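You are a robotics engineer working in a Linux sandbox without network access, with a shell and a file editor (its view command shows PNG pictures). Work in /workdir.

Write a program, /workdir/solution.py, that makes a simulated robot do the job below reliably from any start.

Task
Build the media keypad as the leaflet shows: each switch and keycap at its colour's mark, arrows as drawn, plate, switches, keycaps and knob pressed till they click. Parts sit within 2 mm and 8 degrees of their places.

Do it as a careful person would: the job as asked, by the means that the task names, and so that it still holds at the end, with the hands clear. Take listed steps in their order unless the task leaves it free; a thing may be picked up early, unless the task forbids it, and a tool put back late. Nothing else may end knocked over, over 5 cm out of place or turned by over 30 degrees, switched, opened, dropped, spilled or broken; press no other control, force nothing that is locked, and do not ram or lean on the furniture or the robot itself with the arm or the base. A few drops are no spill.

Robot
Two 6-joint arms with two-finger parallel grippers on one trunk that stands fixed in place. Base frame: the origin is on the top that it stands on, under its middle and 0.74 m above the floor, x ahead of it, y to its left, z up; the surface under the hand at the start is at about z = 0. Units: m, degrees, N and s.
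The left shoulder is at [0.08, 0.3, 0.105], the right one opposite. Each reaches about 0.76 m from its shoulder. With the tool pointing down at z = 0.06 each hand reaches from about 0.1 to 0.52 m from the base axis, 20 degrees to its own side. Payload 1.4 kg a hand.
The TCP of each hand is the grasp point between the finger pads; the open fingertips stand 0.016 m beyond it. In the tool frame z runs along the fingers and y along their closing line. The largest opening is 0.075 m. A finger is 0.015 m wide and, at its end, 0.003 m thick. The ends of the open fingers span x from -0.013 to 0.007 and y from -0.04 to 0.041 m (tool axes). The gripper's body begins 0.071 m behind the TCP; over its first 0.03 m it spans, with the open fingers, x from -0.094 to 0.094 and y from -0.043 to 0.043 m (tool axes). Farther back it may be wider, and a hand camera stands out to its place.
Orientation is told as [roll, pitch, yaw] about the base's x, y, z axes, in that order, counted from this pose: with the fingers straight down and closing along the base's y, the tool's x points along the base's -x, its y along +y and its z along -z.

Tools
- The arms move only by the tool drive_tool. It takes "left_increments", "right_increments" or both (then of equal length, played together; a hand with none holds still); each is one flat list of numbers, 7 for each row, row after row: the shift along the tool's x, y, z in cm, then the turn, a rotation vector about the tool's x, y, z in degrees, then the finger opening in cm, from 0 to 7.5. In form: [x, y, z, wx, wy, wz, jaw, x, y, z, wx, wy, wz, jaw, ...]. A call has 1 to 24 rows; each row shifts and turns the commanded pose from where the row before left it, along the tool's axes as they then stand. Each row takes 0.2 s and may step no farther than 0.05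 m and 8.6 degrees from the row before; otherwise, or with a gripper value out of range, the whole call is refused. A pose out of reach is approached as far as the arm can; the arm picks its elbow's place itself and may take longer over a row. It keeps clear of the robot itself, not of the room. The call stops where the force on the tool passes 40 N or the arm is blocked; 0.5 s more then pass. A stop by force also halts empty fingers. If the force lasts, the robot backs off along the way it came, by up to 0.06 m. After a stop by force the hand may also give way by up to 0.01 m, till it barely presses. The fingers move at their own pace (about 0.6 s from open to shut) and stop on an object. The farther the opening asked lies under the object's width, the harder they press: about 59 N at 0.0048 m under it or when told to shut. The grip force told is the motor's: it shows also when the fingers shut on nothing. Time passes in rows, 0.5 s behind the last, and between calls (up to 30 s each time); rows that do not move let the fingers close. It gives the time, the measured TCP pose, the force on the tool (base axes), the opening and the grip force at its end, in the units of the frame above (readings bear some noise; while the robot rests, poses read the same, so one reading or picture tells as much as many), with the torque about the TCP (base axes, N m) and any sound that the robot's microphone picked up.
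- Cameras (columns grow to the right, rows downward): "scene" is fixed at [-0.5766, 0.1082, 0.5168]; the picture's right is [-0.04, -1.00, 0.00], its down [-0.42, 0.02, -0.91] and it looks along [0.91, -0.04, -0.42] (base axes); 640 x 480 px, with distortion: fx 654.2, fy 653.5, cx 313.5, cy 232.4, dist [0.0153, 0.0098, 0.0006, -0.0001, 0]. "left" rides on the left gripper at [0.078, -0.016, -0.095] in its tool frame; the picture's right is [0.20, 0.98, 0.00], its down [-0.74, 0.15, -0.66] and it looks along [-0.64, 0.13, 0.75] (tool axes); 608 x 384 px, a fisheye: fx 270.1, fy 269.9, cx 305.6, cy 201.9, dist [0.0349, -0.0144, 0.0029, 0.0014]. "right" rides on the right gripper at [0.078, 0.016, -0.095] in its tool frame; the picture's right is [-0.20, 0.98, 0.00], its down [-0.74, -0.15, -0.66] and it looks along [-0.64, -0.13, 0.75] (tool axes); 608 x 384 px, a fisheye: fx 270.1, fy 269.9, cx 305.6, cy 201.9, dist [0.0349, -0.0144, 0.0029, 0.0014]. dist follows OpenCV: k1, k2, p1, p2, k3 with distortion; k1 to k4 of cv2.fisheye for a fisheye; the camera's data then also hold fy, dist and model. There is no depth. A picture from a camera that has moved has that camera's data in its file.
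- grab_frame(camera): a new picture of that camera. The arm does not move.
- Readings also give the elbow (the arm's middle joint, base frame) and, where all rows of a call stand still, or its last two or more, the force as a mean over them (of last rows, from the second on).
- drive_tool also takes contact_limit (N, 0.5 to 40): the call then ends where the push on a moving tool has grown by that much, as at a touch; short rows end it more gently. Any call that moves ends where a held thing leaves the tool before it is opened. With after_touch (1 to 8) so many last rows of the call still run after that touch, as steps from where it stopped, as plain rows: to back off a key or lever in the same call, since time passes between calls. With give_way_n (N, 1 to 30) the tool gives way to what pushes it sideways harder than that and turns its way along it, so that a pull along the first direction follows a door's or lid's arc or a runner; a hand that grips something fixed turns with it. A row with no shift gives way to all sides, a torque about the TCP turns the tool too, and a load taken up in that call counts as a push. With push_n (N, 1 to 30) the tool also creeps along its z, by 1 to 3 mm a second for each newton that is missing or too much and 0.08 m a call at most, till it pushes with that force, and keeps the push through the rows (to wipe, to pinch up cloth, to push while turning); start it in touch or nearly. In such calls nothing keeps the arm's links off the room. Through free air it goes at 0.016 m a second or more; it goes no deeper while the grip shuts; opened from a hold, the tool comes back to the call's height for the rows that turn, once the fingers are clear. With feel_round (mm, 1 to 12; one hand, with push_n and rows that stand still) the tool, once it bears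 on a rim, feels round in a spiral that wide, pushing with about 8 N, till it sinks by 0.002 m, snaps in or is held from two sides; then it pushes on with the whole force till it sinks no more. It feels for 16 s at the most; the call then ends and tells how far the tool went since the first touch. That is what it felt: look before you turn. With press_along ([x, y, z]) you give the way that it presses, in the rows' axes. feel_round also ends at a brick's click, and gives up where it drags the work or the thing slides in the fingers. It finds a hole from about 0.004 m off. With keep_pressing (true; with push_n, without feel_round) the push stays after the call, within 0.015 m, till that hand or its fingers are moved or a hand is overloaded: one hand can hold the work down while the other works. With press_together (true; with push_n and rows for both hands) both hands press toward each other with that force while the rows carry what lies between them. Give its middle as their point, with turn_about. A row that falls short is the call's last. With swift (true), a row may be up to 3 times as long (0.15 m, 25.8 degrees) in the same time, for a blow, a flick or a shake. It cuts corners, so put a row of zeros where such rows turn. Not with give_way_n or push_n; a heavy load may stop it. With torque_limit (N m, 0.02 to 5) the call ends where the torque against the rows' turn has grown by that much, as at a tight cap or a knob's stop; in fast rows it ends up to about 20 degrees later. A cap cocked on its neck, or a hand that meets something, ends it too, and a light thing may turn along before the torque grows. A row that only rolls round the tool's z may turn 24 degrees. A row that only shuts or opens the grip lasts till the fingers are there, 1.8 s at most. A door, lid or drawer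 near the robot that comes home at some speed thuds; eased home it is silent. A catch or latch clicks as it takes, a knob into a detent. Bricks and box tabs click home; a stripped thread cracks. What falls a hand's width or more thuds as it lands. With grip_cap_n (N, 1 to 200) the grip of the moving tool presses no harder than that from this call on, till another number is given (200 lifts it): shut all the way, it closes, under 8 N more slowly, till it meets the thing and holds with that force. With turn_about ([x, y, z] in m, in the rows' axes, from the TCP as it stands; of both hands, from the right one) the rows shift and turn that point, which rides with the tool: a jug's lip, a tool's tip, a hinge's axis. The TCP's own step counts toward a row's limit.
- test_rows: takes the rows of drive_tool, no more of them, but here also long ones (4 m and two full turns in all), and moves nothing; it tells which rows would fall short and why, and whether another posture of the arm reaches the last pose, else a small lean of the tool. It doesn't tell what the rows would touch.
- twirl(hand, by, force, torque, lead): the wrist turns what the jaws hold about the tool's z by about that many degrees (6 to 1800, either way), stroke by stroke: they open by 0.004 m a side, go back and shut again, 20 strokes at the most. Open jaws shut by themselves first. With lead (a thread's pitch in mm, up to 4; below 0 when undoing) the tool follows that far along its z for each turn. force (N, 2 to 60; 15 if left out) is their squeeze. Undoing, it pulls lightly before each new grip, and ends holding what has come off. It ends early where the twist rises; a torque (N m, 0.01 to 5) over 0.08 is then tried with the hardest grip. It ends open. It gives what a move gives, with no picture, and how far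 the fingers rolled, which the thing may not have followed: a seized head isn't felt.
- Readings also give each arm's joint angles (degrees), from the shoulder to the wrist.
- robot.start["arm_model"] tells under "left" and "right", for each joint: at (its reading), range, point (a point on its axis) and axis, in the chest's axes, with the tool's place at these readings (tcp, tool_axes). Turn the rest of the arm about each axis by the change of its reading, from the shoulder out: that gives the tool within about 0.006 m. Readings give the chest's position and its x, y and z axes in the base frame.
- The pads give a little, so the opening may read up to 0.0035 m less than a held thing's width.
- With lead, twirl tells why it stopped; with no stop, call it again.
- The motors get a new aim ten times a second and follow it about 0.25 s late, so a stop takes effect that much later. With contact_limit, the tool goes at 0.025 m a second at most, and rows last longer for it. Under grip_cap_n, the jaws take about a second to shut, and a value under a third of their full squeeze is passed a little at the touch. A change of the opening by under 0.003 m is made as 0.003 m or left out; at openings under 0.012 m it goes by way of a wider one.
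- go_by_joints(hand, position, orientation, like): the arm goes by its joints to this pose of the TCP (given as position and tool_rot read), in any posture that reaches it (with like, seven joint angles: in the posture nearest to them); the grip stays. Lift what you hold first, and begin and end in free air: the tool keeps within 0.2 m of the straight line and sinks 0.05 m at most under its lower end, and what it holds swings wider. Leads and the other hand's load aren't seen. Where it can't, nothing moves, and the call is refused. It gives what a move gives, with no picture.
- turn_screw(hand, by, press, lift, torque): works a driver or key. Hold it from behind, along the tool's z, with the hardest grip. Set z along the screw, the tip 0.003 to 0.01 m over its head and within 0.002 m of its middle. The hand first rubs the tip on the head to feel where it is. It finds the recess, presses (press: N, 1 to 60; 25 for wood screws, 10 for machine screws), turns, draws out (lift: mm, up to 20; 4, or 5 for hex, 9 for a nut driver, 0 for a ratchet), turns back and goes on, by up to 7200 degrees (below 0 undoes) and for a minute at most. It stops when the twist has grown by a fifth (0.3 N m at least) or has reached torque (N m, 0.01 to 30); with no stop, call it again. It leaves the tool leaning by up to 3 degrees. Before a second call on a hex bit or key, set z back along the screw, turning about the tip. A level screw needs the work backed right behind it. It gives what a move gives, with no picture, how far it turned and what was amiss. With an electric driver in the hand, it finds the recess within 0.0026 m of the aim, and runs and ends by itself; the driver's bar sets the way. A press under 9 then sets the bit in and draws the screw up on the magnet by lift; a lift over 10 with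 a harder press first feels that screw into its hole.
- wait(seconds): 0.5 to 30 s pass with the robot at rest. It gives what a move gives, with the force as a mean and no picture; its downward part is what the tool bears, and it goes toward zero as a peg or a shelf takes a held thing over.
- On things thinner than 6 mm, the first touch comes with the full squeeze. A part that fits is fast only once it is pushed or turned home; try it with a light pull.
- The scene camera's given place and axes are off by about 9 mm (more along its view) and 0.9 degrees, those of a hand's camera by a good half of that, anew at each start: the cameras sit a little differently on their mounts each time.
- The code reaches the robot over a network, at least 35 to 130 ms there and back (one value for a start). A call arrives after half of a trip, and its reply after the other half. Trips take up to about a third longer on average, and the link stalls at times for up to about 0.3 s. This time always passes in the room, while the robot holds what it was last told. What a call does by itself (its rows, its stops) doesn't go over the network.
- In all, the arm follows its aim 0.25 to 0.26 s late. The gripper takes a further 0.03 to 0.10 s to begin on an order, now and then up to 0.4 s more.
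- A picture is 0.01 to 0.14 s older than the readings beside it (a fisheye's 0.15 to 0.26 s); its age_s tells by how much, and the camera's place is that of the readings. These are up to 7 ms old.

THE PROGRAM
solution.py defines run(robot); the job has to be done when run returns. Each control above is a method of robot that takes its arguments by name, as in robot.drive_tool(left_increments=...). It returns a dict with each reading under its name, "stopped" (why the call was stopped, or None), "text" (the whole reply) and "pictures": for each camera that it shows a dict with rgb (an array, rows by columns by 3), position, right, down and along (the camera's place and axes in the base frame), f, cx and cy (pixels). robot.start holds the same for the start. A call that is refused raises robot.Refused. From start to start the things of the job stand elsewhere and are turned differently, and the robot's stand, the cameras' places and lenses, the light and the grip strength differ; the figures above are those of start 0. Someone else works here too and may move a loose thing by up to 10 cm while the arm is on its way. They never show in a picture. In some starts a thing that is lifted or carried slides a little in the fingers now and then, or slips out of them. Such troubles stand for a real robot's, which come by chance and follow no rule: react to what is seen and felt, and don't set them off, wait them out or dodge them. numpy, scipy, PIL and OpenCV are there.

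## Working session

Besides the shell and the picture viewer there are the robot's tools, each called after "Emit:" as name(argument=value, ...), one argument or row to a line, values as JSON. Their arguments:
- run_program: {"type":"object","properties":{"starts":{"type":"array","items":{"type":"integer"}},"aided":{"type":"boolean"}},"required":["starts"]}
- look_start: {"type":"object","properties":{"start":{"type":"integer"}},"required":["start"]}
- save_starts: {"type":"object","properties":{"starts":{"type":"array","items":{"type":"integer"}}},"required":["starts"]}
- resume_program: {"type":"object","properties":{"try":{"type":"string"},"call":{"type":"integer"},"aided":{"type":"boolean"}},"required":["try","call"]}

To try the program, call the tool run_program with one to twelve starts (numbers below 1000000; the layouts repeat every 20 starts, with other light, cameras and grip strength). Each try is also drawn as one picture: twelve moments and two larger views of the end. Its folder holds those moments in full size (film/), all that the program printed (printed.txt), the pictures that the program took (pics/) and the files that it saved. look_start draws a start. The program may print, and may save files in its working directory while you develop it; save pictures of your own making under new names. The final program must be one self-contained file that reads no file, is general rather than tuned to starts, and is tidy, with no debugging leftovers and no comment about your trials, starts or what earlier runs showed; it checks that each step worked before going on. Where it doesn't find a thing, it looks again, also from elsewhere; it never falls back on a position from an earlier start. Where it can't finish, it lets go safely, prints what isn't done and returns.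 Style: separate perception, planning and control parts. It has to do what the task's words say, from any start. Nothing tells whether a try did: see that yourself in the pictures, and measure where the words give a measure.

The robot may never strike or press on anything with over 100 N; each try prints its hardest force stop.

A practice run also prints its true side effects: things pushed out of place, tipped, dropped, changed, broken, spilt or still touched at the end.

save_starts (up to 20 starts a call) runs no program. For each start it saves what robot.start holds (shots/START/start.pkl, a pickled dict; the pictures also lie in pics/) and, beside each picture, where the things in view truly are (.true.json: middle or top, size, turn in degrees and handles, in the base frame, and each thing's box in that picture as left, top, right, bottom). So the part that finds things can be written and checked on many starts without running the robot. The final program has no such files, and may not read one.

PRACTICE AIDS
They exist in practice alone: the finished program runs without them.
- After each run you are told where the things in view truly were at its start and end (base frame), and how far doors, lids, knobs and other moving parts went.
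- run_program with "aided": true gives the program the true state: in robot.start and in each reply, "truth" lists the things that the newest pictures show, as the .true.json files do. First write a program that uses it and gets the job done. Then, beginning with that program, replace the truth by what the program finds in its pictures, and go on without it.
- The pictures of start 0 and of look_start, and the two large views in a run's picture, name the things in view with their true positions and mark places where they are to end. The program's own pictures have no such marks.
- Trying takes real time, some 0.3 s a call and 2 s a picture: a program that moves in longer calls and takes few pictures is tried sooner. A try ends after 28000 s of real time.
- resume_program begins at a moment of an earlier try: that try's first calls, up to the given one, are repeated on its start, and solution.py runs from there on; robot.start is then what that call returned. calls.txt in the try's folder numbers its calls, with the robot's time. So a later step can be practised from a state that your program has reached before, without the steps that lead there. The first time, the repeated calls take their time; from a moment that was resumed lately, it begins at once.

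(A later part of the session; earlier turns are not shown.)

Emit:
run_program(
  starts=[202,203,204,205,206,207,208,209,210,211,212,213],
)

```text
start 202: the program ran to its end; ended at 1007 s after 802 calls; force stops 0; side effects: none; picture: runs/036_start202/film.png
truly, at the start (base frame, m): keypad case middle [0.318, 0.135, 0.012], turned -65.0 degrees; circuit board middle [0.336, 0.31, 0.012], turned 143.0 degrees; switch plate middle [0.504, 0.28, 0.016], turned -135.0 degrees; red key switch middle [0.22, -0.182, 0.009], turned -47.0 degrees; yellow key switch middle [0.19, 0.129, 0.009], turned 38.0 degrees; green key switch middle [0.104, -0.149, 0.009], turned -38.0 degrees; blue key switch middle [0.137, 0.055, 0.009], turned 112.0 degrees; purple key switch middle [0.306, 0.026, 0.009], turned 98.0 degrees; red keycap middle [0.156, 0.193, 0.006], turned 26.0 degrees; yellow keycap middle [0.168, 0.022, 0.006], turned -165.0 degrees; green keycap middle [0.127, 0.258, 0.006], turned 11.0 degrees; blue keycap middle [0.015, -0.137, 0.006], turned -109.0 degrees; purple keycap middle [0.067, -0.031, 0.006], turned -131.0 degrees; volume knob middle [0.268, -0.078, 0.008], turned -50.0 degrees; board rest middle [0.428, 0.339, 0.007], turned -105.0 degrees; plate rest middle [0.504, 0.28, 0.007], turned -135.0 degrees
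truly, at the end (base frame, m): keypad case middle [0.318, 0.135, 0.012], turned -65.0 degrees; circuit board middle [0.318, 0.135, 0.025], turned -65.0 degrees; switch plate middle [0.318, 0.135, 0.019], turned -65.0 degrees; blue key switch middle [0.32, 0.13, 0.023], turned 24.0 degrees; purple key switch middle [0.33, 0.11, 0.023], turned 25.0 degrees; red keycap middle [0.292, 0.193, 0.034], turned 25.0 degrees; yellow keycap middle [0.301, 0.172, 0.034], turned -65.0 degrees; green keycap middle [0.311, 0.151, 0.034], turned -66.0 degrees; blue keycap middle [0.32, 0.13, 0.034], turned -66.0 degrees; purple keycap middle [0.33, 0.11, 0.034], turned -156.0 degrees; volume knob middle [0.342, 0.082, 0.031], turned 55.0 degrees; computer mouse middle [0.272, -0.421, 0.019], turned -120.0 degrees; board rest middle [0.428, 0.338, 0.007], turned -105.0 degrees; switch holder middle [0.162, -0.05, 0.004], turned -135.0 degrees; plate rest middle [0.504, 0.28, 0.007], turned -135.0 degrees
Trying again: the circuit board slipped out of the fingers.
Trying again: the red key switch slipped out of the fingers.
Trying again: the fingers did not close on the red key switch as they should.
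Trying again: the purple key switch does not lie as it did.
Trying again: the red keycap slipped out of the fingers.
The keypad is built.

start 203: the program ran to its end; ended at 910 s after 706 calls; force stops 0; side effects: none; picture: runs/036_start203/film.png
truly, at the start (base frame, m): keypad case middle [0.298, 0.229, 0.012], turned -25.0 degrees; circuit board middle [0.537, 0.144, 0.01], turned 40.0 degrees; switch plate middle [0.507, 0.231, 0.016], turned -129.0 degrees; red key switch middle [0.173, -0.039, 0.014], turned -135.0 degrees; yellow key switch middle [0.38, 0.054, 0.009], turned 91.0 degrees; green key switch middle [0.205, -0.105, 0.009], turned 176.0 degrees; blue key switch middle [0.256, -0.023, 0.009], turned 44.0 degrees; purple key switch middle [0.197, -0.015, 0.014], turned -135.0 degrees; red keycap middle [0.176, 0.186, 0.006], turned -136.0 degrees; yellow keycap middle [0.108, -0.045, 0.006], turned -146.0 degrees; green keycap middle [0.287, 0.008, 0.006], turned 21.0 degrees; blue keycap middle [0.032, -0.097, 0.006], turned 142.0 degrees; purple keycap middle [0.215, 0.136, 0.006], turned -179.0 degrees; volume knob middle [0.429, 0.039, 0.008], turned 17.0 degrees; board rest middle [0.452, 0.339, 0.007], turned -135.0 degrees; computer mouse middle [0.307, -0.386, 0.019], turned -120.0 degrees
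truly, at the end (base frame, m): keypad case middle [0.298, 0.229, 0.012], turned -25.0 degrees; circuit board middle [0.298, 0.229, 0.025], turned -26.0 degrees; switch plate middle [0.298, 0.229, 0.019], turned -25.0 degrees; red key switch middle [0.24, 0.256, 0.023], turned 155.0 degrees; purple key switch middle [0.324, 0.217, 0.023], turned -25.0 degrees; red keycap middle [0.24, 0.256, 0.034], turned -115.0 degrees; yellow keycap middle [0.261, 0.246, 0.034], turned -24.0 degrees; green keycap middle [0.282, 0.237, 0.034], turned -25.0 degrees; blue keycap middle [0.303, 0.227, 0.034], turned -25.0 degrees; purple keycap middle [0.324, 0.217, 0.034], turned 155.0 degrees; volume knob middle [0.35, 0.204, 0.031], turned -79.0 degrees; computer mouse middle [0.307, -0.386, 0.019], turned -120.0 degrees; board rest middle [0.452, 0.339, 0.007], turned -135.0 degrees; switch holder middle [0.196, -0.015, 0.004], turned -135.0 degrees; plate rest middle [0.507, 0.231, 0.007], turned -129.0 degrees
Trying again: the hand does not get down to the purple key switch.
Trying again: the purple key switch does not lie as it did.
The keypad is built.

start 204: the program ran to its end; ended at 846 s after 740 calls; force stops 0; side effects: none; picture: runs/036_start204/film.png
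truly, at the start (base frame, m): keypad case middle [0.385, 0.205, 0.012], turned 134.0 degrees; circuit board middle [0.335, 0.335, 0.01], turned -175.0 degrees; switch plate middle [0.358, 0.474, 0.016], turned -76.0 degrees; red key switch middle [0.358, 0.08, 0.009], turned -97.0 degrees; yellow key switch middle [0.188, 0.248, 0.009], turned -153.0 degrees; green key switch middle [0.393, 0.008, 0.009], turned -172.0 degrees; blue key switch middle [0.296, 0.041, 0.014], turned -89.0 degrees; purple key switch middle [0.297, 0.007, 0.014], turned -89.0 degrees; red keycap middle [0.161, 0.194, 0.006], turned 107.0 degrees; yellow keycap middle [0.175, -0.03, 0.006], turned -123.0 degrees; green keycap middle [0.097, 0.145, 0.006], turned 100.0 degrees; blue keycap middle [0.121, 0.05, 0.006], turned -105.0 degrees; purple keycap middle [0.275, 0.15, 0.006], turned 51.0 degrees; volume knob middle [0.428, 0.07, 0.008], turned 34.0 degrees; plate rest middle [0.358, 0.474, 0.007], turned -76.0 degrees; leaflet middle [0.626, 0.204, 0.133], turned -88.0 degrees
truly, at the end (base frame, m): keypad case middle [0.385, 0.205, 0.012], turned 134.0 degrees; circuit board middle [0.385, 0.205, 0.025], turned 134.0 degrees; switch plate middle [0.385, 0.205, 0.019], turned 135.0 degrees; red key switch middle [0.43, 0.159, 0.023], turned -136.0 degrees; yellow key switch middle [0.414, 0.176, 0.023], turned 135.0 degrees; green key switch middle [0.398, 0.192, 0.023], turned -47.0 degrees; blue key switch middle [0.382, 0.208, 0.023], turned -46.0 degrees; purple key switch middle [0.365, 0.225, 0.023], turned -45.0 degrees; red keycap middle [0.43, 0.159, 0.034], turned -45.0 degrees; yellow keycap middle [0.414, 0.176, 0.034], turned 135.0 degrees; green keycap middle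 [0.398, 0.192, 0.034], turned 135.0 degrees; blue keycap middle [0.382, 0.208, 0.034], turned 135.0 degrees; purple keycap middle [0.365, 0.225, 0.034], turned 135.0 degrees; volume knob middle [0.344, 0.246, 0.031], turned 130.0 degrees; board rest middle [0.23, 0.459, 0.007], turned -90.0 degrees; plate rest middle [0.358, 0.474, 0.007], turned -76.0 degrees
Trying again: the red key switch does not lie as it did.
Trying again: the green key switch has turned in the fingers.
Trying again: something lies where the part was to be set down.
The keypad is built.

start 205: the program ran to its end; ended at 783 s after 652 calls; force stops 0; side effects: none; picture: runs/036_start205/film.png
truly, at the start (base frame, m): keypad case middle [0.352, -0.171, 0.012], turned -170.0 degrees; circuit board middle [0.144, -0.01, 0.01], turned 97.0 degrees; switch plate middle [0.378, 0.053, 0.016], turned -102.0 degrees; red key switch middle [0.356, -0.352, 0.009], turned 93.0 degrees; yellow key switch middle [0.208, -0.151, 0.009], turned -159.0 degrees; green key switch middle [0.14, -0.328, 0.009], turned 170.0 degrees; blue key switch middle [0.3, -0.337, 0.014], turned -90.0 degrees; purple key switch middle [0.148, -0.201, 0.009], turned 84.0 degrees; red keycap middle [0.134, -0.153, 0.006], turned -154.0 degrees; yellow keycap middle [0.158, -0.437, 0.006], turned -117.0 degrees; green keycap middle [0.23, -0.107, 0.006], turned 158.0 degrees; blue keycap middle [0.348, -0.396, 0.006], turned -64.0 degrees; purple keycap middle [0.224, -0.354, 0.006], turned 112.0 degrees; volume knob middle [0.442, -0.306, 0.008], turned 175.0 degrees; switch holder middle [0.3, -0.371, 0.004], turned -90.0 degrees; headphones middle [0.63, 0.284, 0.037], turned -102.0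 degrees
truly, at the end (base frame, m): keypad case middle [0.352, -0.171, 0.012], turned -170.0 degrees; circuit board middle [0.352, -0.171, 0.025], turned -170.0 degrees; switch plate middle [0.352, -0.171, 0.019], turned -170.0 degrees; red key switch middle [0.415, -0.16, 0.023], turned 100.0 degrees; yellow key switch middle [0.392, -0.164, 0.023], turned 100.0 degrees; green key switch middle [0.37, -0.168, 0.023], turned -171.0 degrees; blue key switch middle [0.347, -0.171, 0.023], turned -81.0 degrees; purple key switch middle [0.324, -0.175, 0.023], turned 98.0 degrees; red keycap middle [0.415, -0.16, 0.034], turned -171.0 degrees; yellow keycap middle [0.392, -0.164, 0.034], turned -171.0 degrees; green keycap middle [0.37, -0.168, 0.034], turned -170.0 degrees; blue keycap middle [0.347, -0.171, 0.034], turned -171.0 degrees; purple keycap middle [0.324, -0.175, 0.034], turned 99.0 degrees; volume knob middle [0.295, -0.181, 0.031], turned 85.0 degrees; switch holder middle [0.299, -0.371, 0.004], turned -89.0 degrees; board rest middle [0.23, 0.059, 0.007], turned -90.0 degrees
The keypad is built.

start 206: the program ran to its end; ended at 762 s after 666 calls; force stops 0; side effects: none; picture: runs/036_start206/film.png
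truly, at the start (base frame, m): keypad case middle [0.389, 0.093, 0.012], turned 117.0 degrees; circuit board middle [0.221, 0.238, 0.01], turned 118.0 degrees; switch plate middle [0.514, 0.241, 0.016], turned -99.0 degrees; red key switch middle [0.209, 0.064, 0.009], turned 0.0 degrees; yellow key switch middle [0.295, 0.076, 0.009], turned -154.0 degrees; green key switch middle [0.151, -0.137, 0.009], turned -128.0 degrees; blue key switch middle [0.219, -0.006, 0.014], turned -134.0 degrees; purple key switch middle [0.195, -0.03, 0.014], turned -134.0 degrees; red keycap middle [0.107, 0.1, 0.006], turned -49.0 degrees; yellow keycap middle [0.264, -0.068, 0.006], turned 133.0 degrees; green keycap middle [0.103, 0.166, 0.006], turned 173.0 degrees; blue keycap middle [0.082, -0.093, 0.006], turned -165.0 degrees; purple keycap middle [0.173, 0.134, 0.006], turned 129.0 degrees; volume knob middle [0.339, -0.038, 0.008], turned -18.0 degrees; board rest middle [0.416, 0.303, 0.007], turned -135.0 degrees; plate rest middle [0.514, 0.241, 0.007], turned -99.0 degrees
truly, at the end (base frame, m): keypad case middle [0.389, 0.093, 0.012], turned 117.0 degrees; circuit board middle [0.389, 0.093, 0.025], turned 117.0 degrees; switch plate middle [0.389, 0.093, 0.019], turned 117.0 degrees; red key switch middle [0.418, 0.036, 0.023], turned -63.0 degrees; yellow key switch middle [0.408, 0.057, 0.023], turned -63.0 degrees; green key switch middle [0.397, 0.077, 0.023], turned -62.0 degrees; blue key switch middle [0.387, 0.098, 0.023], turned 117.0 degrees; purple key switch middle [0.376, 0.118, 0.023], turned -62.0 degrees; red keycap middle [0.418, 0.036, 0.034], turned -152.0 degrees; yellow keycap middle [0.408, 0.057, 0.034], turned 118.0 degrees; green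 keycap middle [0.397, 0.077, 0.034], turned 117.0 degrees; blue keycap middle [0.387, 0.098, 0.034], turned 118.0 degrees; purple keycap middle [0.376, 0.118, 0.034], turned -152.0 degrees; volume knob middle [0.363, 0.144, 0.031], turned -119.0 degrees; computer mouse middle [0.272, -0.421, 0.019], turned -120.0 degrees; board rest middle [0.416, 0.303, 0.007], turned -135.0 degrees
The keypad is built.

start 207: the program ran to its end; ended at 1098 s after 922 calls; force stops 0; side effects: none; picture: runs/036_start207/film.png
truly, at the start (base frame, m): keypad case middle [0.413, -0.042, 0.012], turned 115.0 degrees; circuit board middle [0.167, 0.445, 0.01], turned -43.0 degrees; switch plate middle [0.371, 0.341, 0.016], turned -69.0 degrees; red key switch middle [0.381, 0.08, 0.009], turned 136.0 degrees; yellow key switch middle [0.378, 0.146, 0.009], turned -20.0 degrees; green key switch middle [0.228, 0.052, 0.009], turned 36.0 degrees; blue key switch middle [0.163, 0.118, 0.009], turned -136.0 degrees; purple key switch middle [0.26, 0.087, 0.009], turned -84.0 degrees; red keycap middle [0.182, 0.052, 0.006], turned -46.0 degrees; yellow keycap middle [0.19, -0.025, 0.006], turned -96.0 degrees; green keycap middle [0.277, 0.302, 0.006], turned -49.0 degrees; blue keycap middle [0.232, -0.025, 0.006], turned -80.0 degrees; purple keycap middle [0.091, 0.105, 0.006], turned -76.0 degrees; volume knob middle [0.296, 0.164, 0.008], turned -44.0 degrees; plate rest middle [0.371, 0.341, 0.007], turned -69.0 degrees; leaflet middle [0.6, 0.315, 0.133], turned -84.0 degrees
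truly, at the end (base frame, m): keypad case middle [0.414, -0.042, 0.012], turned 115.0 degrees; circuit board middle [0.414, -0.043, 0.025], turned 115.0 degrees; switch plate middle [0.414, -0.042, 0.019], turned 115.0 degrees; red key switch middle [0.441, -0.1, 0.023], turned 24.0 degrees; yellow key switch middle [0.431, -0.079, 0.023], turned -65.0 degrees; green key switch middle [0.422, -0.059, 0.023], turned 25.0 degrees; blue key switch middle [0.412, -0.038, 0.023], turned -156.0 degrees; purple key switch middle [0.402, -0.017, 0.023], turned -155.0 degrees; red keycap middle [0.441, -0.1, 0.034], turned 115.0 degrees; yellow keycap middle [0.431, -0.079, 0.034], turned 114.0 degrees; green keycap middle [0.422, -0.059, 0.034], turned 115.0 degrees; blue keycap middle [0.412, -0.038, 0.034], turned 114.0 degrees; purple keycap middle [0.402, -0.017, 0.034], turned 25.0 degrees; volume knob middle [0.389, 0.01, 0.031], turned -157.0 degrees; plate rest middle [0.371, 0.341, 0.007], turned -69.0 degrees; board rest middle [0.226, 0.533, 0.007], turned -76.0 degrees
Trying again: the green key switch does not lie as it did.
Trying again: the blue key switch has turned in the fingers.
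The keypad is built.

start 208: the program ran to its end; ended at 1306 s after 1092 calls; force stops 0; side effects: none; picture: runs/036_start208/film.png
truly, at the start (base frame, m): keypad case middle [0.338, -0.114, 0.012], turned 15.0 degrees; circuit board middle [0.171, 0.061, 0.016], turned 6.0 degrees; switch plate middle [0.366, 0.095, 0.016], turned -83.0 degrees; red key switch middle [0.379, -0.416, 0.014], turned -101.0 degrees; yellow key switch middle [0.302, -0.303, 0.009], turned -97.0 degrees; green key switch middle [0.44, -0.447, 0.009], turned 127.0 degrees; blue key switch middle [0.391, -0.349, 0.014], turned -101.0 degrees; purple key switch middle [0.385, -0.383, 0.014], turned -101.0 degrees; red keycap middle [0.151, -0.228, 0.006], turned 71.0 degrees; yellow keycap middle [0.239, -0.286, 0.006], turned 25.0 degrees; green keycap middle [0.238, -0.193, 0.006], turned 132.0 degrees; blue keycap middle [0.363, -0.537, 0.006], turned 83.0 degrees; purple keycap middle [0.246, -0.416, 0.006], turned -28.0 degrees; volume knob middle [0.398, -0.199, 0.008], turned 101.0 degrees; switch holder middle [0.385, -0.383, 0.004], turned -101.0 degrees; headphones middle [0.63, 0.284, 0.037], turned -102.0 degrees
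truly, at the end (base frame, m): keypad case middle [0.338, -0.114, 0.012], turned 15.0 degrees; circuit board middle [0.337, -0.114, 0.025], turned 15.0 degrees; switch plate middle [0.338, -0.114, 0.019], turned 15.0 degrees; red key switch middle [0.276, -0.13, 0.023], turned 13.0 degrees; yellow key switch middle [0.298, -0.124, 0.023], turned -75.0 degrees; green key switch middle [0.32, -0.119, 0.023], turned 105.0 degrees; blue key switch middle [0.343, -0.113, 0.023], turned 14.0 degrees; purple key switch middle [0.365, -0.107, 0.023], turned -76.0 degrees; red keycap middle [0.276, -0.13, 0.034], turned 14.0 degrees; yellow keycap middle [0.298, -0.124, 0.034], turned 14.0 degrees; green keycap middle [0.32, -0.119, 0.034], turned 14.0 degrees; blue keycap middle [0.343, -0.113, 0.034], turned 14.0 degrees; purple keycap middle [0.365, -0.107, 0.034], turned -75.0 degrees; volume knob middle [0.393, -0.1, 0.031], turned 119.0 degrees; board rest middle [0.258, 0.142, 0.007], turned -77.0 degrees; switch holder middle [0.385, -0.382, 0.004], turned -100.0 degrees
Trying again: the red key switch does not lie as it did.
Trying again: the fingers did not close on the red key switch as they should.
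Trying again: the purple key switch does not go in.
The keypad is built.

start 209: the program ran to its end; ended at 823 s after 642 calls; force stops 0; side effects: none; picture: runs/036_start209/film.png
truly, at the start (base frame, m): keypad case middle [0.331, 0.039, 0.012], turned 122.0 degrees; circuit board middle [0.269, 0.422, 0.012], turned -121.0 degrees; switch plate middle [0.478, 0.179, 0.016], turned -128.0 degrees; red key switch middle [0.2, 0.074, 0.009], turned -167.0 degrees; yellow key switch middle [0.071, 0.095, 0.009], turned -46.0 degrees; green key switch middle [0.309, -0.106, 0.009], turned 137.0 degrees; blue key switch middle [0.232, 0.125, 0.009], turned 95.0 degrees; purple key switch middle [0.162, -0.05, 0.014], turned -135.0 degrees; red keycap middle [0.173, 0.21, 0.006], turned -36.0 degrees; yellow keycap middle [0.056, -0.088, 0.006], turned -166.0 degrees; green keycap middle [0.156, 0.138, 0.006], turned 136.0 degrees; blue keycap middle [-0.022, -0.118, 0.006], turned -140.0 degrees; purple keycap middle [0.01, 0.101, 0.006], turned -139.0 degrees; volume knob middle [0.237, -0.105, 0.008], turned 75.0 degrees; plate rest middle [0.478, 0.179, 0.007], turned -128.0 degrees; board rest middle [0.256, 0.331, 0.007], turned -129.0 degrees
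truly, at the end (base frame, m): keypad case middle [0.331, 0.039, 0.012], turned 123.0 degrees; circuit board middle [0.331, 0.039, 0.025], turned 123.0 degrees; switch plate middle [0.331, 0.039, 0.019], turned 123.0 degrees; red key switch middle [0.366, -0.015, 0.023], turned -56.0 degrees; yellow key switch middle [0.354, 0.004, 0.023], turned 123.0 degrees; green key switch middle [0.341, 0.024, 0.023], turned -58.0 degrees; blue key switch middle [0.329, 0.043, 0.023], turned 33.0 degrees; purple key switch middle [0.316, 0.062, 0.023], turned -147.0 degrees; red keycap middle [0.366, -0.015, 0.034], turned 123.0 degrees; yellow keycap middle [0.354, 0.004, 0.034], turned 123.0 degrees; green keycap middle [0.341, 0.024, 0.034], turned 123.0 degrees; blue keycap middle [0.329, 0.043, 0.034], turned 122.0 degrees; purple keycap middle [0.316, 0.062, 0.034], turned -147.0 degrees; volume knob middle [0.299, 0.088, 0.031], turned -146.0 degrees; board rest middle [0.256, 0.331, 0.007], turned -129.0 degrees; computer mouse middle [0.272, -0.421, 0.019], turned -120.0 degrees
Trying again: the blue key switch does not lie as it did.
Trying again: the volume knob has turned in the fingers.
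Trying again: the volume knob has turned in the fingers.
The keypad is built.

start 210: the program ran to its end; ended at 849 s after 710 calls; force stops 0; side effects: none; picture: runs/036_start210/film.png
truly, at the start (base frame, m): keypad case middle [0.276, 0.043, 0.012], turned 15.0 degrees; circuit board middle [0.182, 0.32, 0.01], turned -97.0 degrees; switch plate middle [0.344, 0.234, 0.016], turned -92.0 degrees; red key switch middle [0.171, -0.257, 0.009], turned 42.0 degrees; yellow key switch middle [0.348, -0.131, 0.009], turned 49.0 degrees; green key switch middle [0.404, -0.272, 0.009], turned -177.0 degrees; blue key switch middle [0.3, -0.137, 0.014], turned -90.0 degrees; purple key switch middle [0.353, -0.199, 0.009], turned 27.0 degrees; red keycap middle [0.093, -0.001, 0.006], turned -49.0 degrees; yellow keycap middle [0.213, -0.13, 0.006], turned -68.0 degrees; green keycap middle [0.23, -0.053, 0.006], turned 108.0 degrees; blue keycap middle [0.245, -0.283, 0.006], turned 128.0 degrees; purple keycap middle [0.358, -0.093, 0.006], turned -159.0 degrees; volume knob middle [0.332, -0.048, 0.008], turned 159.0 degrees; plate rest middle [0.344, 0.234, 0.007], turned -92.0 degrees; board rest middle [0.254, 0.262, 0.007], turned -71.0 degrees
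truly, at the end (base frame, m): keypad case middle [0.276, 0.043, 0.012], turned 15.0 degrees; circuit board middle [0.276, 0.044, 0.025], turned 15.0 degrees; switch plate middle [0.276, 0.043, 0.019], turned 15.0 degrees; red key switch middle [0.214, 0.027, 0.023], turned 104.0 degrees; yellow key switch middle [0.237, 0.033, 0.023], turned 14.0 degrees; green key switch middle [0.259, 0.039, 0.023], turned -75.0 degrees; blue key switch middle [0.281, 0.044, 0.023], turned -165.0 degrees; purple key switch middle [0.303, 0.05, 0.023], turned 15.0 degrees; red keycap middle [0.214, 0.027, 0.034], turned 16.0 degrees; yellow keycap middle [0.237, 0.033, 0.034], turned 15.0 degrees; green keycap middle [0.259, 0.039, 0.034], turned 15.0 degrees; blue keycap middle [0.281, 0.044, 0.034], turned 16.0 degrees; purple keycap middle [0.303, 0.05, 0.034], turned 105.0 degrees; volume knob middle [0.332, 0.059, 0.031], turned -20.0 degrees; board rest middle [0.254, 0.262, 0.007], turned -71.0 degrees; plate rest middle [0.344, 0.234, 0.007], turned -92.0 degrees
Trying again: the blue keycap does not lie as it did.
The keypad is built.

start 211: the program ran to its end; ended at 1049 s after 892 calls; force stops 0; side effects: none; picture: runs/036_start211/film.png
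truly, at the start (base frame, m): keypad case middle [0.386, 0.095, 0.012], turned -29.0 degrees; circuit board middle [0.281, 0.299, 0.01], turned -20.0 degrees; switch plate middle [0.581, 0.253, 0.016], turned -156.0 degrees; red key switch middle [0.223, -0.037, 0.009], turned 144.0 degrees; yellow key switch middle [0.262, 0.178, 0.009], turned -21.0 degrees; green key switch middle [0.192, -0.135, 0.009], turned 23.0 degrees; blue key switch middle [0.205, -0.002, 0.014], turned -137.0 degrees; purple key switch middle [0.181, -0.025, 0.014], turned -137.0 degrees; red keycap middle [0.17, 0.101, 0.006], turned 134.0 degrees; yellow keycap middle [0.12, 0.109, 0.006], turned -149.0 degrees; green keycap middle [0.17, 0.253, 0.006], turned -34.0 degrees; blue keycap middle [0.229, -0.104, 0.006], turned -83.0 degrees; purple keycap middle [0.059, 0.149, 0.006], turned -113.0 degrees; volume knob middle [0.441, -0.02, 0.008], turned 131.0 degrees; board rest middle [0.452, 0.339, 0.007], turned -135.0 degrees; computer mouse middle [0.307, -0.386, 0.019], turned -120.0 degrees
truly, at the end (base frame, m): keypad case middle [0.386, 0.094, 0.012], turned -29.0 degrees; circuit board middle [0.386, 0.094, 0.025], turned -30.0 degrees; switch plate middle [0.386, 0.094, 0.019], turned -29.0 degrees; red key switch middle [0.331, 0.126, 0.023], turned -120.0 degrees; yellow key switch middle [0.351, 0.115, 0.023], turned -29.0 degrees; green key switch middle [0.371, 0.103, 0.023], turned -29.0 degrees; blue key switch middle [0.391, 0.092, 0.023], turned -29.0 degrees; purple key switch middle [0.411, 0.081, 0.023], turned -30.0 degrees; red keycap middle [0.331, 0.126, 0.034], turned -29.0 degrees; yellow keycap middle [0.351, 0.115, 0.034], turned -28.0 degrees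; green keycap middle [0.371, 0.103, 0.034], turned -28.0 degrees; blue keycap middle [0.391, 0.092, 0.034], turned -29.0 degrees; purple keycap middle [0.411, 0.081, 0.034], turned -120.0 degrees; volume knob middle [0.436, 0.066, 0.031], turned 148.0 degrees; computer mouse middle [0.307, -0.386, 0.019], turned -120.0 degrees; board rest middle [0.452, 0.339, 0.007], turned -135.0 degrees
Trying again: the purple key switch has turned in the fingers.
Trying again: the purple key switch has turned in the fingers.
The keypad is built.

start 212: the program ran to its end; ended at 804 s after 652 calls; force stops 0; side effects: none; picture: runs/036_start212/film.png
truly, at the start (base frame, m): keypad case middle [0.365, 0.137, 0.012], turned -128.0 degrees; circuit board middle [0.293, 0.293, 0.01], turned -74.0 degrees; switch plate middle [0.537, 0.278, 0.016], turned -152.0 degrees; red key switch middle [0.234, -0.108, 0.009], turned 81.0 degrees; yellow key switch middle [0.239, 0.087, 0.009], turned 153.0 degrees; green key switch middle [0.184, -0.081, 0.009], turned 56.0 degrees; blue key switch middle [0.288, -0.004, 0.009], turned 18.0 degrees; purple key switch middle [0.224, -0.047, 0.009], turned 129.0 degrees; red keycap middle [0.16, 0.079, 0.006], turned 70.0 degrees; yellow keycap middle [0.082, 0.111, 0.006], turned -166.0 degrees; green keycap middle [0.196, 0.115, 0.006], turned 10.0 degrees; purple keycap middle [0.147, 0.147, 0.006], turned -113.0 degrees; volume knob middle [0.351, 0.033, 0.008], turned -113.0 degrees; board rest middle [0.452, 0.339, 0.007], turned -135.0 degrees; computer mouse middle [0.307, -0.386, 0.019], turned -120.0 degrees; plate rest middle [0.537, 0.278, 0.007], turned -152.0 degrees
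truly, at the end (base frame, m): keypad case middle [0.365, 0.137, 0.012], turned -128.0 degrees; circuit board middle [0.365, 0.138, 0.025], turned -128.0 degrees; switch plate middle [0.365, 0.137, 0.019], turned -128.0 degrees; purple key switch middle [0.348, 0.115, 0.023], turned 142.0 degrees; red keycap middle [0.404, 0.188, 0.034], turned 142.0 degrees; yellow keycap middle [0.39, 0.17, 0.034], turned -128.0 degrees; green keycap middle [0.376, 0.152, 0.034], turned -128.0 degrees; blue keycap middle [0.362, 0.133, 0.034], turned -128.0 degrees; purple keycap middle [0.348, 0.115, 0.034], turned 142.0 degrees; volume knob middle [0.329, 0.092, 0.031], turned -98.0 degrees; computer mouse middle [0.307, -0.386, 0.019], turned -120.0 degrees; board rest middle [0.452, 0.339, 0.007], turned -135.0 degrees; switch holder middle [0.197, -0.015, 0.004], turned -135.0 degrees; plate rest middle [0.537, 0.278, 0.007], turned -152.0 degrees; leaflet middle [0.509, -0.013, 0.133], turned -132.0 degrees
Trying again: the circuit board does not lie as it did.
Trying again: the right arm was stopped on its way.
The keypad is built.

start 213: the program ran to its end; ended at 806 s after 685 calls; force stops 0; side effects: none; picture: runs/036_start213/film.png
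truly, at the start (base frame, m): keypad case middle [0.361, 0.101, 0.012], turned 105.0 degrees; circuit board middle [0.307, 0.351, 0.02], turned -18.0 degrees; switch plate middle [0.53, 0.216, 0.016], turned -111.0 degrees; red key switch middle [0.219, -0.082, 0.009], turned 66.0 degrees; yellow key switch middle [0.227, 0.096, 0.009], turned -82.0 degrees; green key switch middle [0.125, -0.063, 0.008], turned -7.0 degrees; blue key switch middle [0.27, -0.104, 0.009], turned 48.0 degrees; red keycap middle [0.213, 0.165, 0.006], turned -36.0 degrees; yellow keycap middle [0.1, -0.077, 0.006], turned -132.0 degrees; green keycap middle [0.158, 0.099, 0.006], turned 179.0 degrees; purple keycap middle [0.084, 0.145, 0.006], turned -122.0 degrees; volume knob middle [0.328, -0.045, 0.008], turned 166.0 degrees; board rest middle [0.37, 0.358, 0.007], turned -127.0 degrees; plate rest middle [0.53, 0.216, 0.007], turned -111.0 degrees; computer mouse middle [0.307, -0.386, 0.019], turned -120.0 degrees; switch holder middle [0.205, -0.002, 0.004], turned -136.0 degrees
truly, at the end (base frame, m): keypad case middle [0.361, 0.101, 0.012], turned 105.0 degrees; circuit board middle [0.36, 0.102, 0.025], turned 105.0 degrees; switch plate middle [0.361, 0.101, 0.019], turned 105.0 degrees; red key switch middle [0.377, 0.039, 0.023], turned 105.0 degrees; yellow key switch middle [0.371, 0.062, 0.023], turned -74.0 degrees; green key switch middle [0.365, 0.084, 0.023], turned -75.0 degrees; blue key switch middle [0.359, 0.106, 0.023], turned 15.0 degrees; purple key switch middle [0.353, 0.128, 0.023], turned -165.0 degrees; red keycap middle [0.377, 0.039, 0.034], turned 16.0 degrees; yellow keycap middle [0.371, 0.062, 0.034], turned 104.0 degrees; green keycap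 middle [0.365, 0.084, 0.034], turned 105.0 degrees; blue keycap middle [0.359, 0.106, 0.034], turned 105.0 degrees; purple keycap middle [0.353, 0.128, 0.034], turned -166.0 degrees; volume knob middle [0.345, 0.158, 0.031], turned -94.0 degrees; computer mouse middle [0.307, -0.386, 0.019], turned -120.0 degrees; board rest middle [0.37, 0.358, 0.007], turned -127.0 degrees
Trying again: the fingers did not close on the circuit board as they should.
Trying again: the volume knob does not lie as it did.
The keypad is built.
```

```bash
cd /workdir; cp solution.py dev/solution_036.py; cp -r src src_036; ls runs/036_start212 runs/036_start212/film; ls runs/036_start212/pics | wc -l; head -c 1500 runs/036_start212/calls.txt; echo; grep -n -i "stop" runs/036_start212/calls.txt | head -20; cat runs/036_start212/printed.txt; cat src/h_control.py
```

```text
runs/036_start212:
calls.txt
film
film.png
pics
printed.txt
solution.py

runs/036_start212/film:
00_0s.png
01_44s.png
02_69s.png
03_110s.png
04_143s.png
05_201s.png
06_253s.png
07_356s.png
08_439s.png
09_604s.png
10_708s.png
11_804s.png
260
1 1.5 s go_by_joints
2 2.4 s go_by_joints
3 4.8 s drive_tool
4 5.8 s go_by_joints
5 6.6 s go_by_joints
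6 9.1 s drive_tool
7 14.7 s drive_tool
8 15.5 s go_by_joints
9 16.4 s drive_tool
10 16.5 s grab_frame
11 22.1 s drive_tool
12 23.5 s drive_tool
13 24.3 s go_by_joints
14 25.2 s drive_tool
15 25.3 s grab_frame
16 30.3 s drive_tool
17 31.2 s go_by_joints
18 32.0 s drive_tool
19 32.1 s grab_frame
20 36.9 s drive_tool
21 37.8 s go_by_joints
22 38.6 s drive_tool
23 38.7 s grab_frame
24 44.3 s drive_tool
25 45.7 s drive_tool
26 46.5 s go_by_joints
27 47.3 s drive_tool
28 47.4 s grab_frame
29 51.0 s drive_tool
30 51.8 s go_by_joints
31 52.6 s drive_tool
32 52.7 s grab_frame
33 57.3 s drive_tool
34 58.1 s go_by_joints
35 58.9 s drive_tool
36 59.0 s grab_frame
37 62.4 s drive_tool
38 63.3 s go_by_joints
39 64.1 s drive_tool
40 64.2 s grab_frame
41 68.8 s drive_tool
42 71.8 s drive_tool
43 72.6 s go_by_joints
44 73.4 s drive_tool
45 73.5 s grab_frame
46 77.3 s drive_tool
47 78.1 s go_by_joints
48 78.9 s drive_tool
49 79.0 s grab_frame
50 85.1 s drive_tool
51 86.3 s drive_tool
52 91.0 s drive_tool
53 91.8 s go_by_joints
54 92.6 s drive_tool
55 92.7 s grab_frame
56 98.8 s drive_tool
57 99.6 s go_by_joints
58 100.4 s drive_tool
59 100.5 s grab_frame
60 102.0 s drive_tool
61 102.8 s drive_tool
62 102.9 s grab_frame
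63 104.2 s drive_tool
64 105.0 s drive_tool
65 105.1 s grab_frame
66 106.3 s drive_tool
67 107.3 s drive_tool
68 109.0 s drive_tool
69 109.8 s drive_tool
70 109.9 s grab_frame

Trying again: the circuit board does not lie as it did.
Trying again: the right arm was stopped on its way.
The keypad is built.
# ======================================================================================
# Control
# ======================================================================================


class Arm(Hand):
    """Moves one arm. Goals are true poses; the aim is what the joints were last told."""

    STIFFNESS = np.array([80, 80, 80, 10, 10, 10]) * 1000 * DEG ** 2
    STICTION = np.array([0.1, 0.15, 0.2, 0.03, 0.06, 0.05])
    PULSE_GAIN = np.array([0.5, 0.6, 0.6, 0.45, 0.45, 0.45])
    FINE = (1, 3, 4, 5)     # the shoulder and the wrist, which suffice for the last millimetres

    def __init__(self, robot, belief, side):
        super().__init__(belief, side, robot.start)
        self.robot = robot
        self._aim_at(self.joints)
        self.jaws = 75.0
        self.reply = robot.start
        self.clicks = 0     # how many it has heard, less the pops of parts that came loose again
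        self.adrift = True

    @property
    def force(self):
        return np.array(self.reply[self.side + "_contact_force"])

    @property
    def lag(self):
        """By how much friction holds each joint back; the shoulder's grows with its load."""
        reach = np.hypot(*(self.chain.tool(self.joints)[:2, 3] - self.chain.foot[:2]))
        return np.array([0.17, max(0.25, 0.0015 * reach), 0.42, 0.28, 0.24, 0.3])

    def _call(self, control, **arguments):
        """Tells whether the robot did all that it was asked to."""
        try:
            self._take(control(**arguments))
            if not self.reply["stopped"] and "out of reach" not in self.reply["text"]:
                return True
        except self.robot.Refused:
            pass
        self._aim_at(self.joints)
        self.adrift = True
        return False

    def _take(self, reply):
        self.reply = reply
        self.read(reply)
        note_reply(self, reply)
        heard = " ".join(line for line in reply["text"].lower().splitlines() if line.startswith("heard"))
        self.clicks += heard.count("snap") + heard.count("click") - heard.count("pop")

    def _row(self, tool):
        """The next row toward a pose. The robot takes rows to two decimals, so the rest is carried on."""
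        step = inverse(self.command) @ tool
        row = np.r_[step[:3, 3] / 10, spin_vector(step[:3, :3]) / DEG, self.jaws / 10].round(2)
        self.command = self.command @ pose(row[:3] * 10, spin(row[3:6] * DEG))
        return row

    def _aim_at(self, joints):
        self.aim, self.command = joints, self.chain.tool(joints)

    def drive(self, aims, step=40.0):
        """Leads the aim through sets of joint angles, with a row or more for each. Tells whether all rows ran."""
        rows = []
        for aim in np.clip(aims, self.chain.LOW, self.chain.HIGH):
            way = self.chain.tool(np.linspace(self.aim, aim, 21))
            distance, angle = np.max([gap(*pair) for pair in zip(way, way[1:])], axis=0) * 20
            count = int(max(distance / step, angle / 7.5)) + 1
            rows += [self._row(tool) for tool in self.chain.tool(np.linspace(self.aim, aim, count + 1)[1:])]
            self.aim = aim
        for first in range(0, len(rows), 24):
            increments = {self.side + "_increments": np.ravel(rows[first:first + 24]).tolist()}
            if not self._call(self.robot.drive_tool, **increments):
                return False
        return True

    def run(self, path):
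        """Leads the joints through a path of readings, each aim ahead by what friction holds back."""
        lead, lag, here, aims = self.aim - self.joints, self.lag, self.joints, []
        for joints in path:
            way = joints - here
            lead = lead + np.clip(np.abs(way) / 0.3, 0, 1) * (lag * np.sign(way) - lead)
            aims.append(joints + lead)
            here = joints
        return self.drive(aims)

    def line(self, goal):
        """Moves straight to a true pose."""
        start = self.pose
        twist, (distance, angle) = twist_between(start, goal), gap(start, goal)
        shares = np.linspace(0, 1, int(max(distance / 8, angle / 2.5)) + 2)[1:]
        return self.run([self.joints_near(moved(start, twist * share), np.zeros(3)) for share in shares])

    def trim(self, goal, point, tolerances):
        """Brings a point of the tool to its place at a goal by short pulses, which move a stuck joint by little.

        It ends where the joints that hold still give way, since the hand then bears on something.
        """
        resting, elbow = (self.aim + self.joints) / 2, self.joints[2]
        for _ in range(8):
            miss = self.joints_near(goal, point, self.FINE) - self.joints
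            off = np.abs(miss) > tolerances
            if not off.any() or elbow - self.joints[2] > 0.8:
                break
            pulse = np.sign(miss) * (self.lag + self.STICTION) + miss.clip(-0.6, 0.6) * (1 / self.PULSE_GAIN - 1)
            resting = np.where(off, self.joints + miss, resting)
            if not self.drive([resting + off * pulse, resting, resting]):
                return False
        return True

    def sink(self, goal, point):
        """Lowers a point of the tool to its height at a goal by the shoulder alone, so that the wrist stays as it is."""
        way = self.joints_near(goal, point, self.FINE)[1] - self.joints[1]
        aims = np.tile(self.aim, (2, 1))
        aims[:, 1] = self.joints[1] + self.lag[1] + np.array([-0.1, way])
        return self.drive(aims, step=2.5)

    def push(self, point, force):
        """Presses with a point of the tool. Each joint is aimed ahead by what its share of the force bends it.

        Tells whether it could, since no aim may lie within the robot itself.
        """
        bend = self.chain.slopes(self.joints, point)[:3].T @ force / self.STIFFNESS
        aims = np.tile(self.joints + bend + self.lag * np.tanh(bend), (2, 1))
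        return self.chain.clearance(aims, *hand_balls(self.opening, self.chain.sign)).min() > 4 and self.drive(aims, step=12)

    def relax(self):
        if self.adrift:
            self.align_aim(self.joints)
        self.drive([self.joints], step=20)

    def align_aim(self, joints):
        """Tells the motors a pose outright, so that the aim is known again."""
        tool = self.chain.tool(np.clip(joints, self.chain.LOW, self.chain.HIGH))
        angles = Rotation.from_matrix(tool[:3, :3] @ POINTING_DOWN).as_euler("xyz", degrees=True).round()
        position = tool[:3, 3].round()
        aim = self.chain.joints(tool_pose(position, angles))
        goal = {"position": (position / 1000).tolist(), "orientation": angles.tolist(),
                "like": self.reply[self.side + "_joint angles"]}
        if self.chain.margin(aim) > 0 and self._call(self.robot.go_by_joints, hand=self.side, **goal):
            self._aim_at(aim)
            self.adrift = False

    def set_jaws(self, opening):
        self.jaws = float(np.clip(opening, 0, 75))
        self.drive([self.aim])

    def picture(self):
        self.drive([self.aim])
        reply = self.robot.grab_frame(camera=self.side)
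        note_picture(self, reply)
        self.view = View(reply["pictures"][self.side])
        return self.view
```

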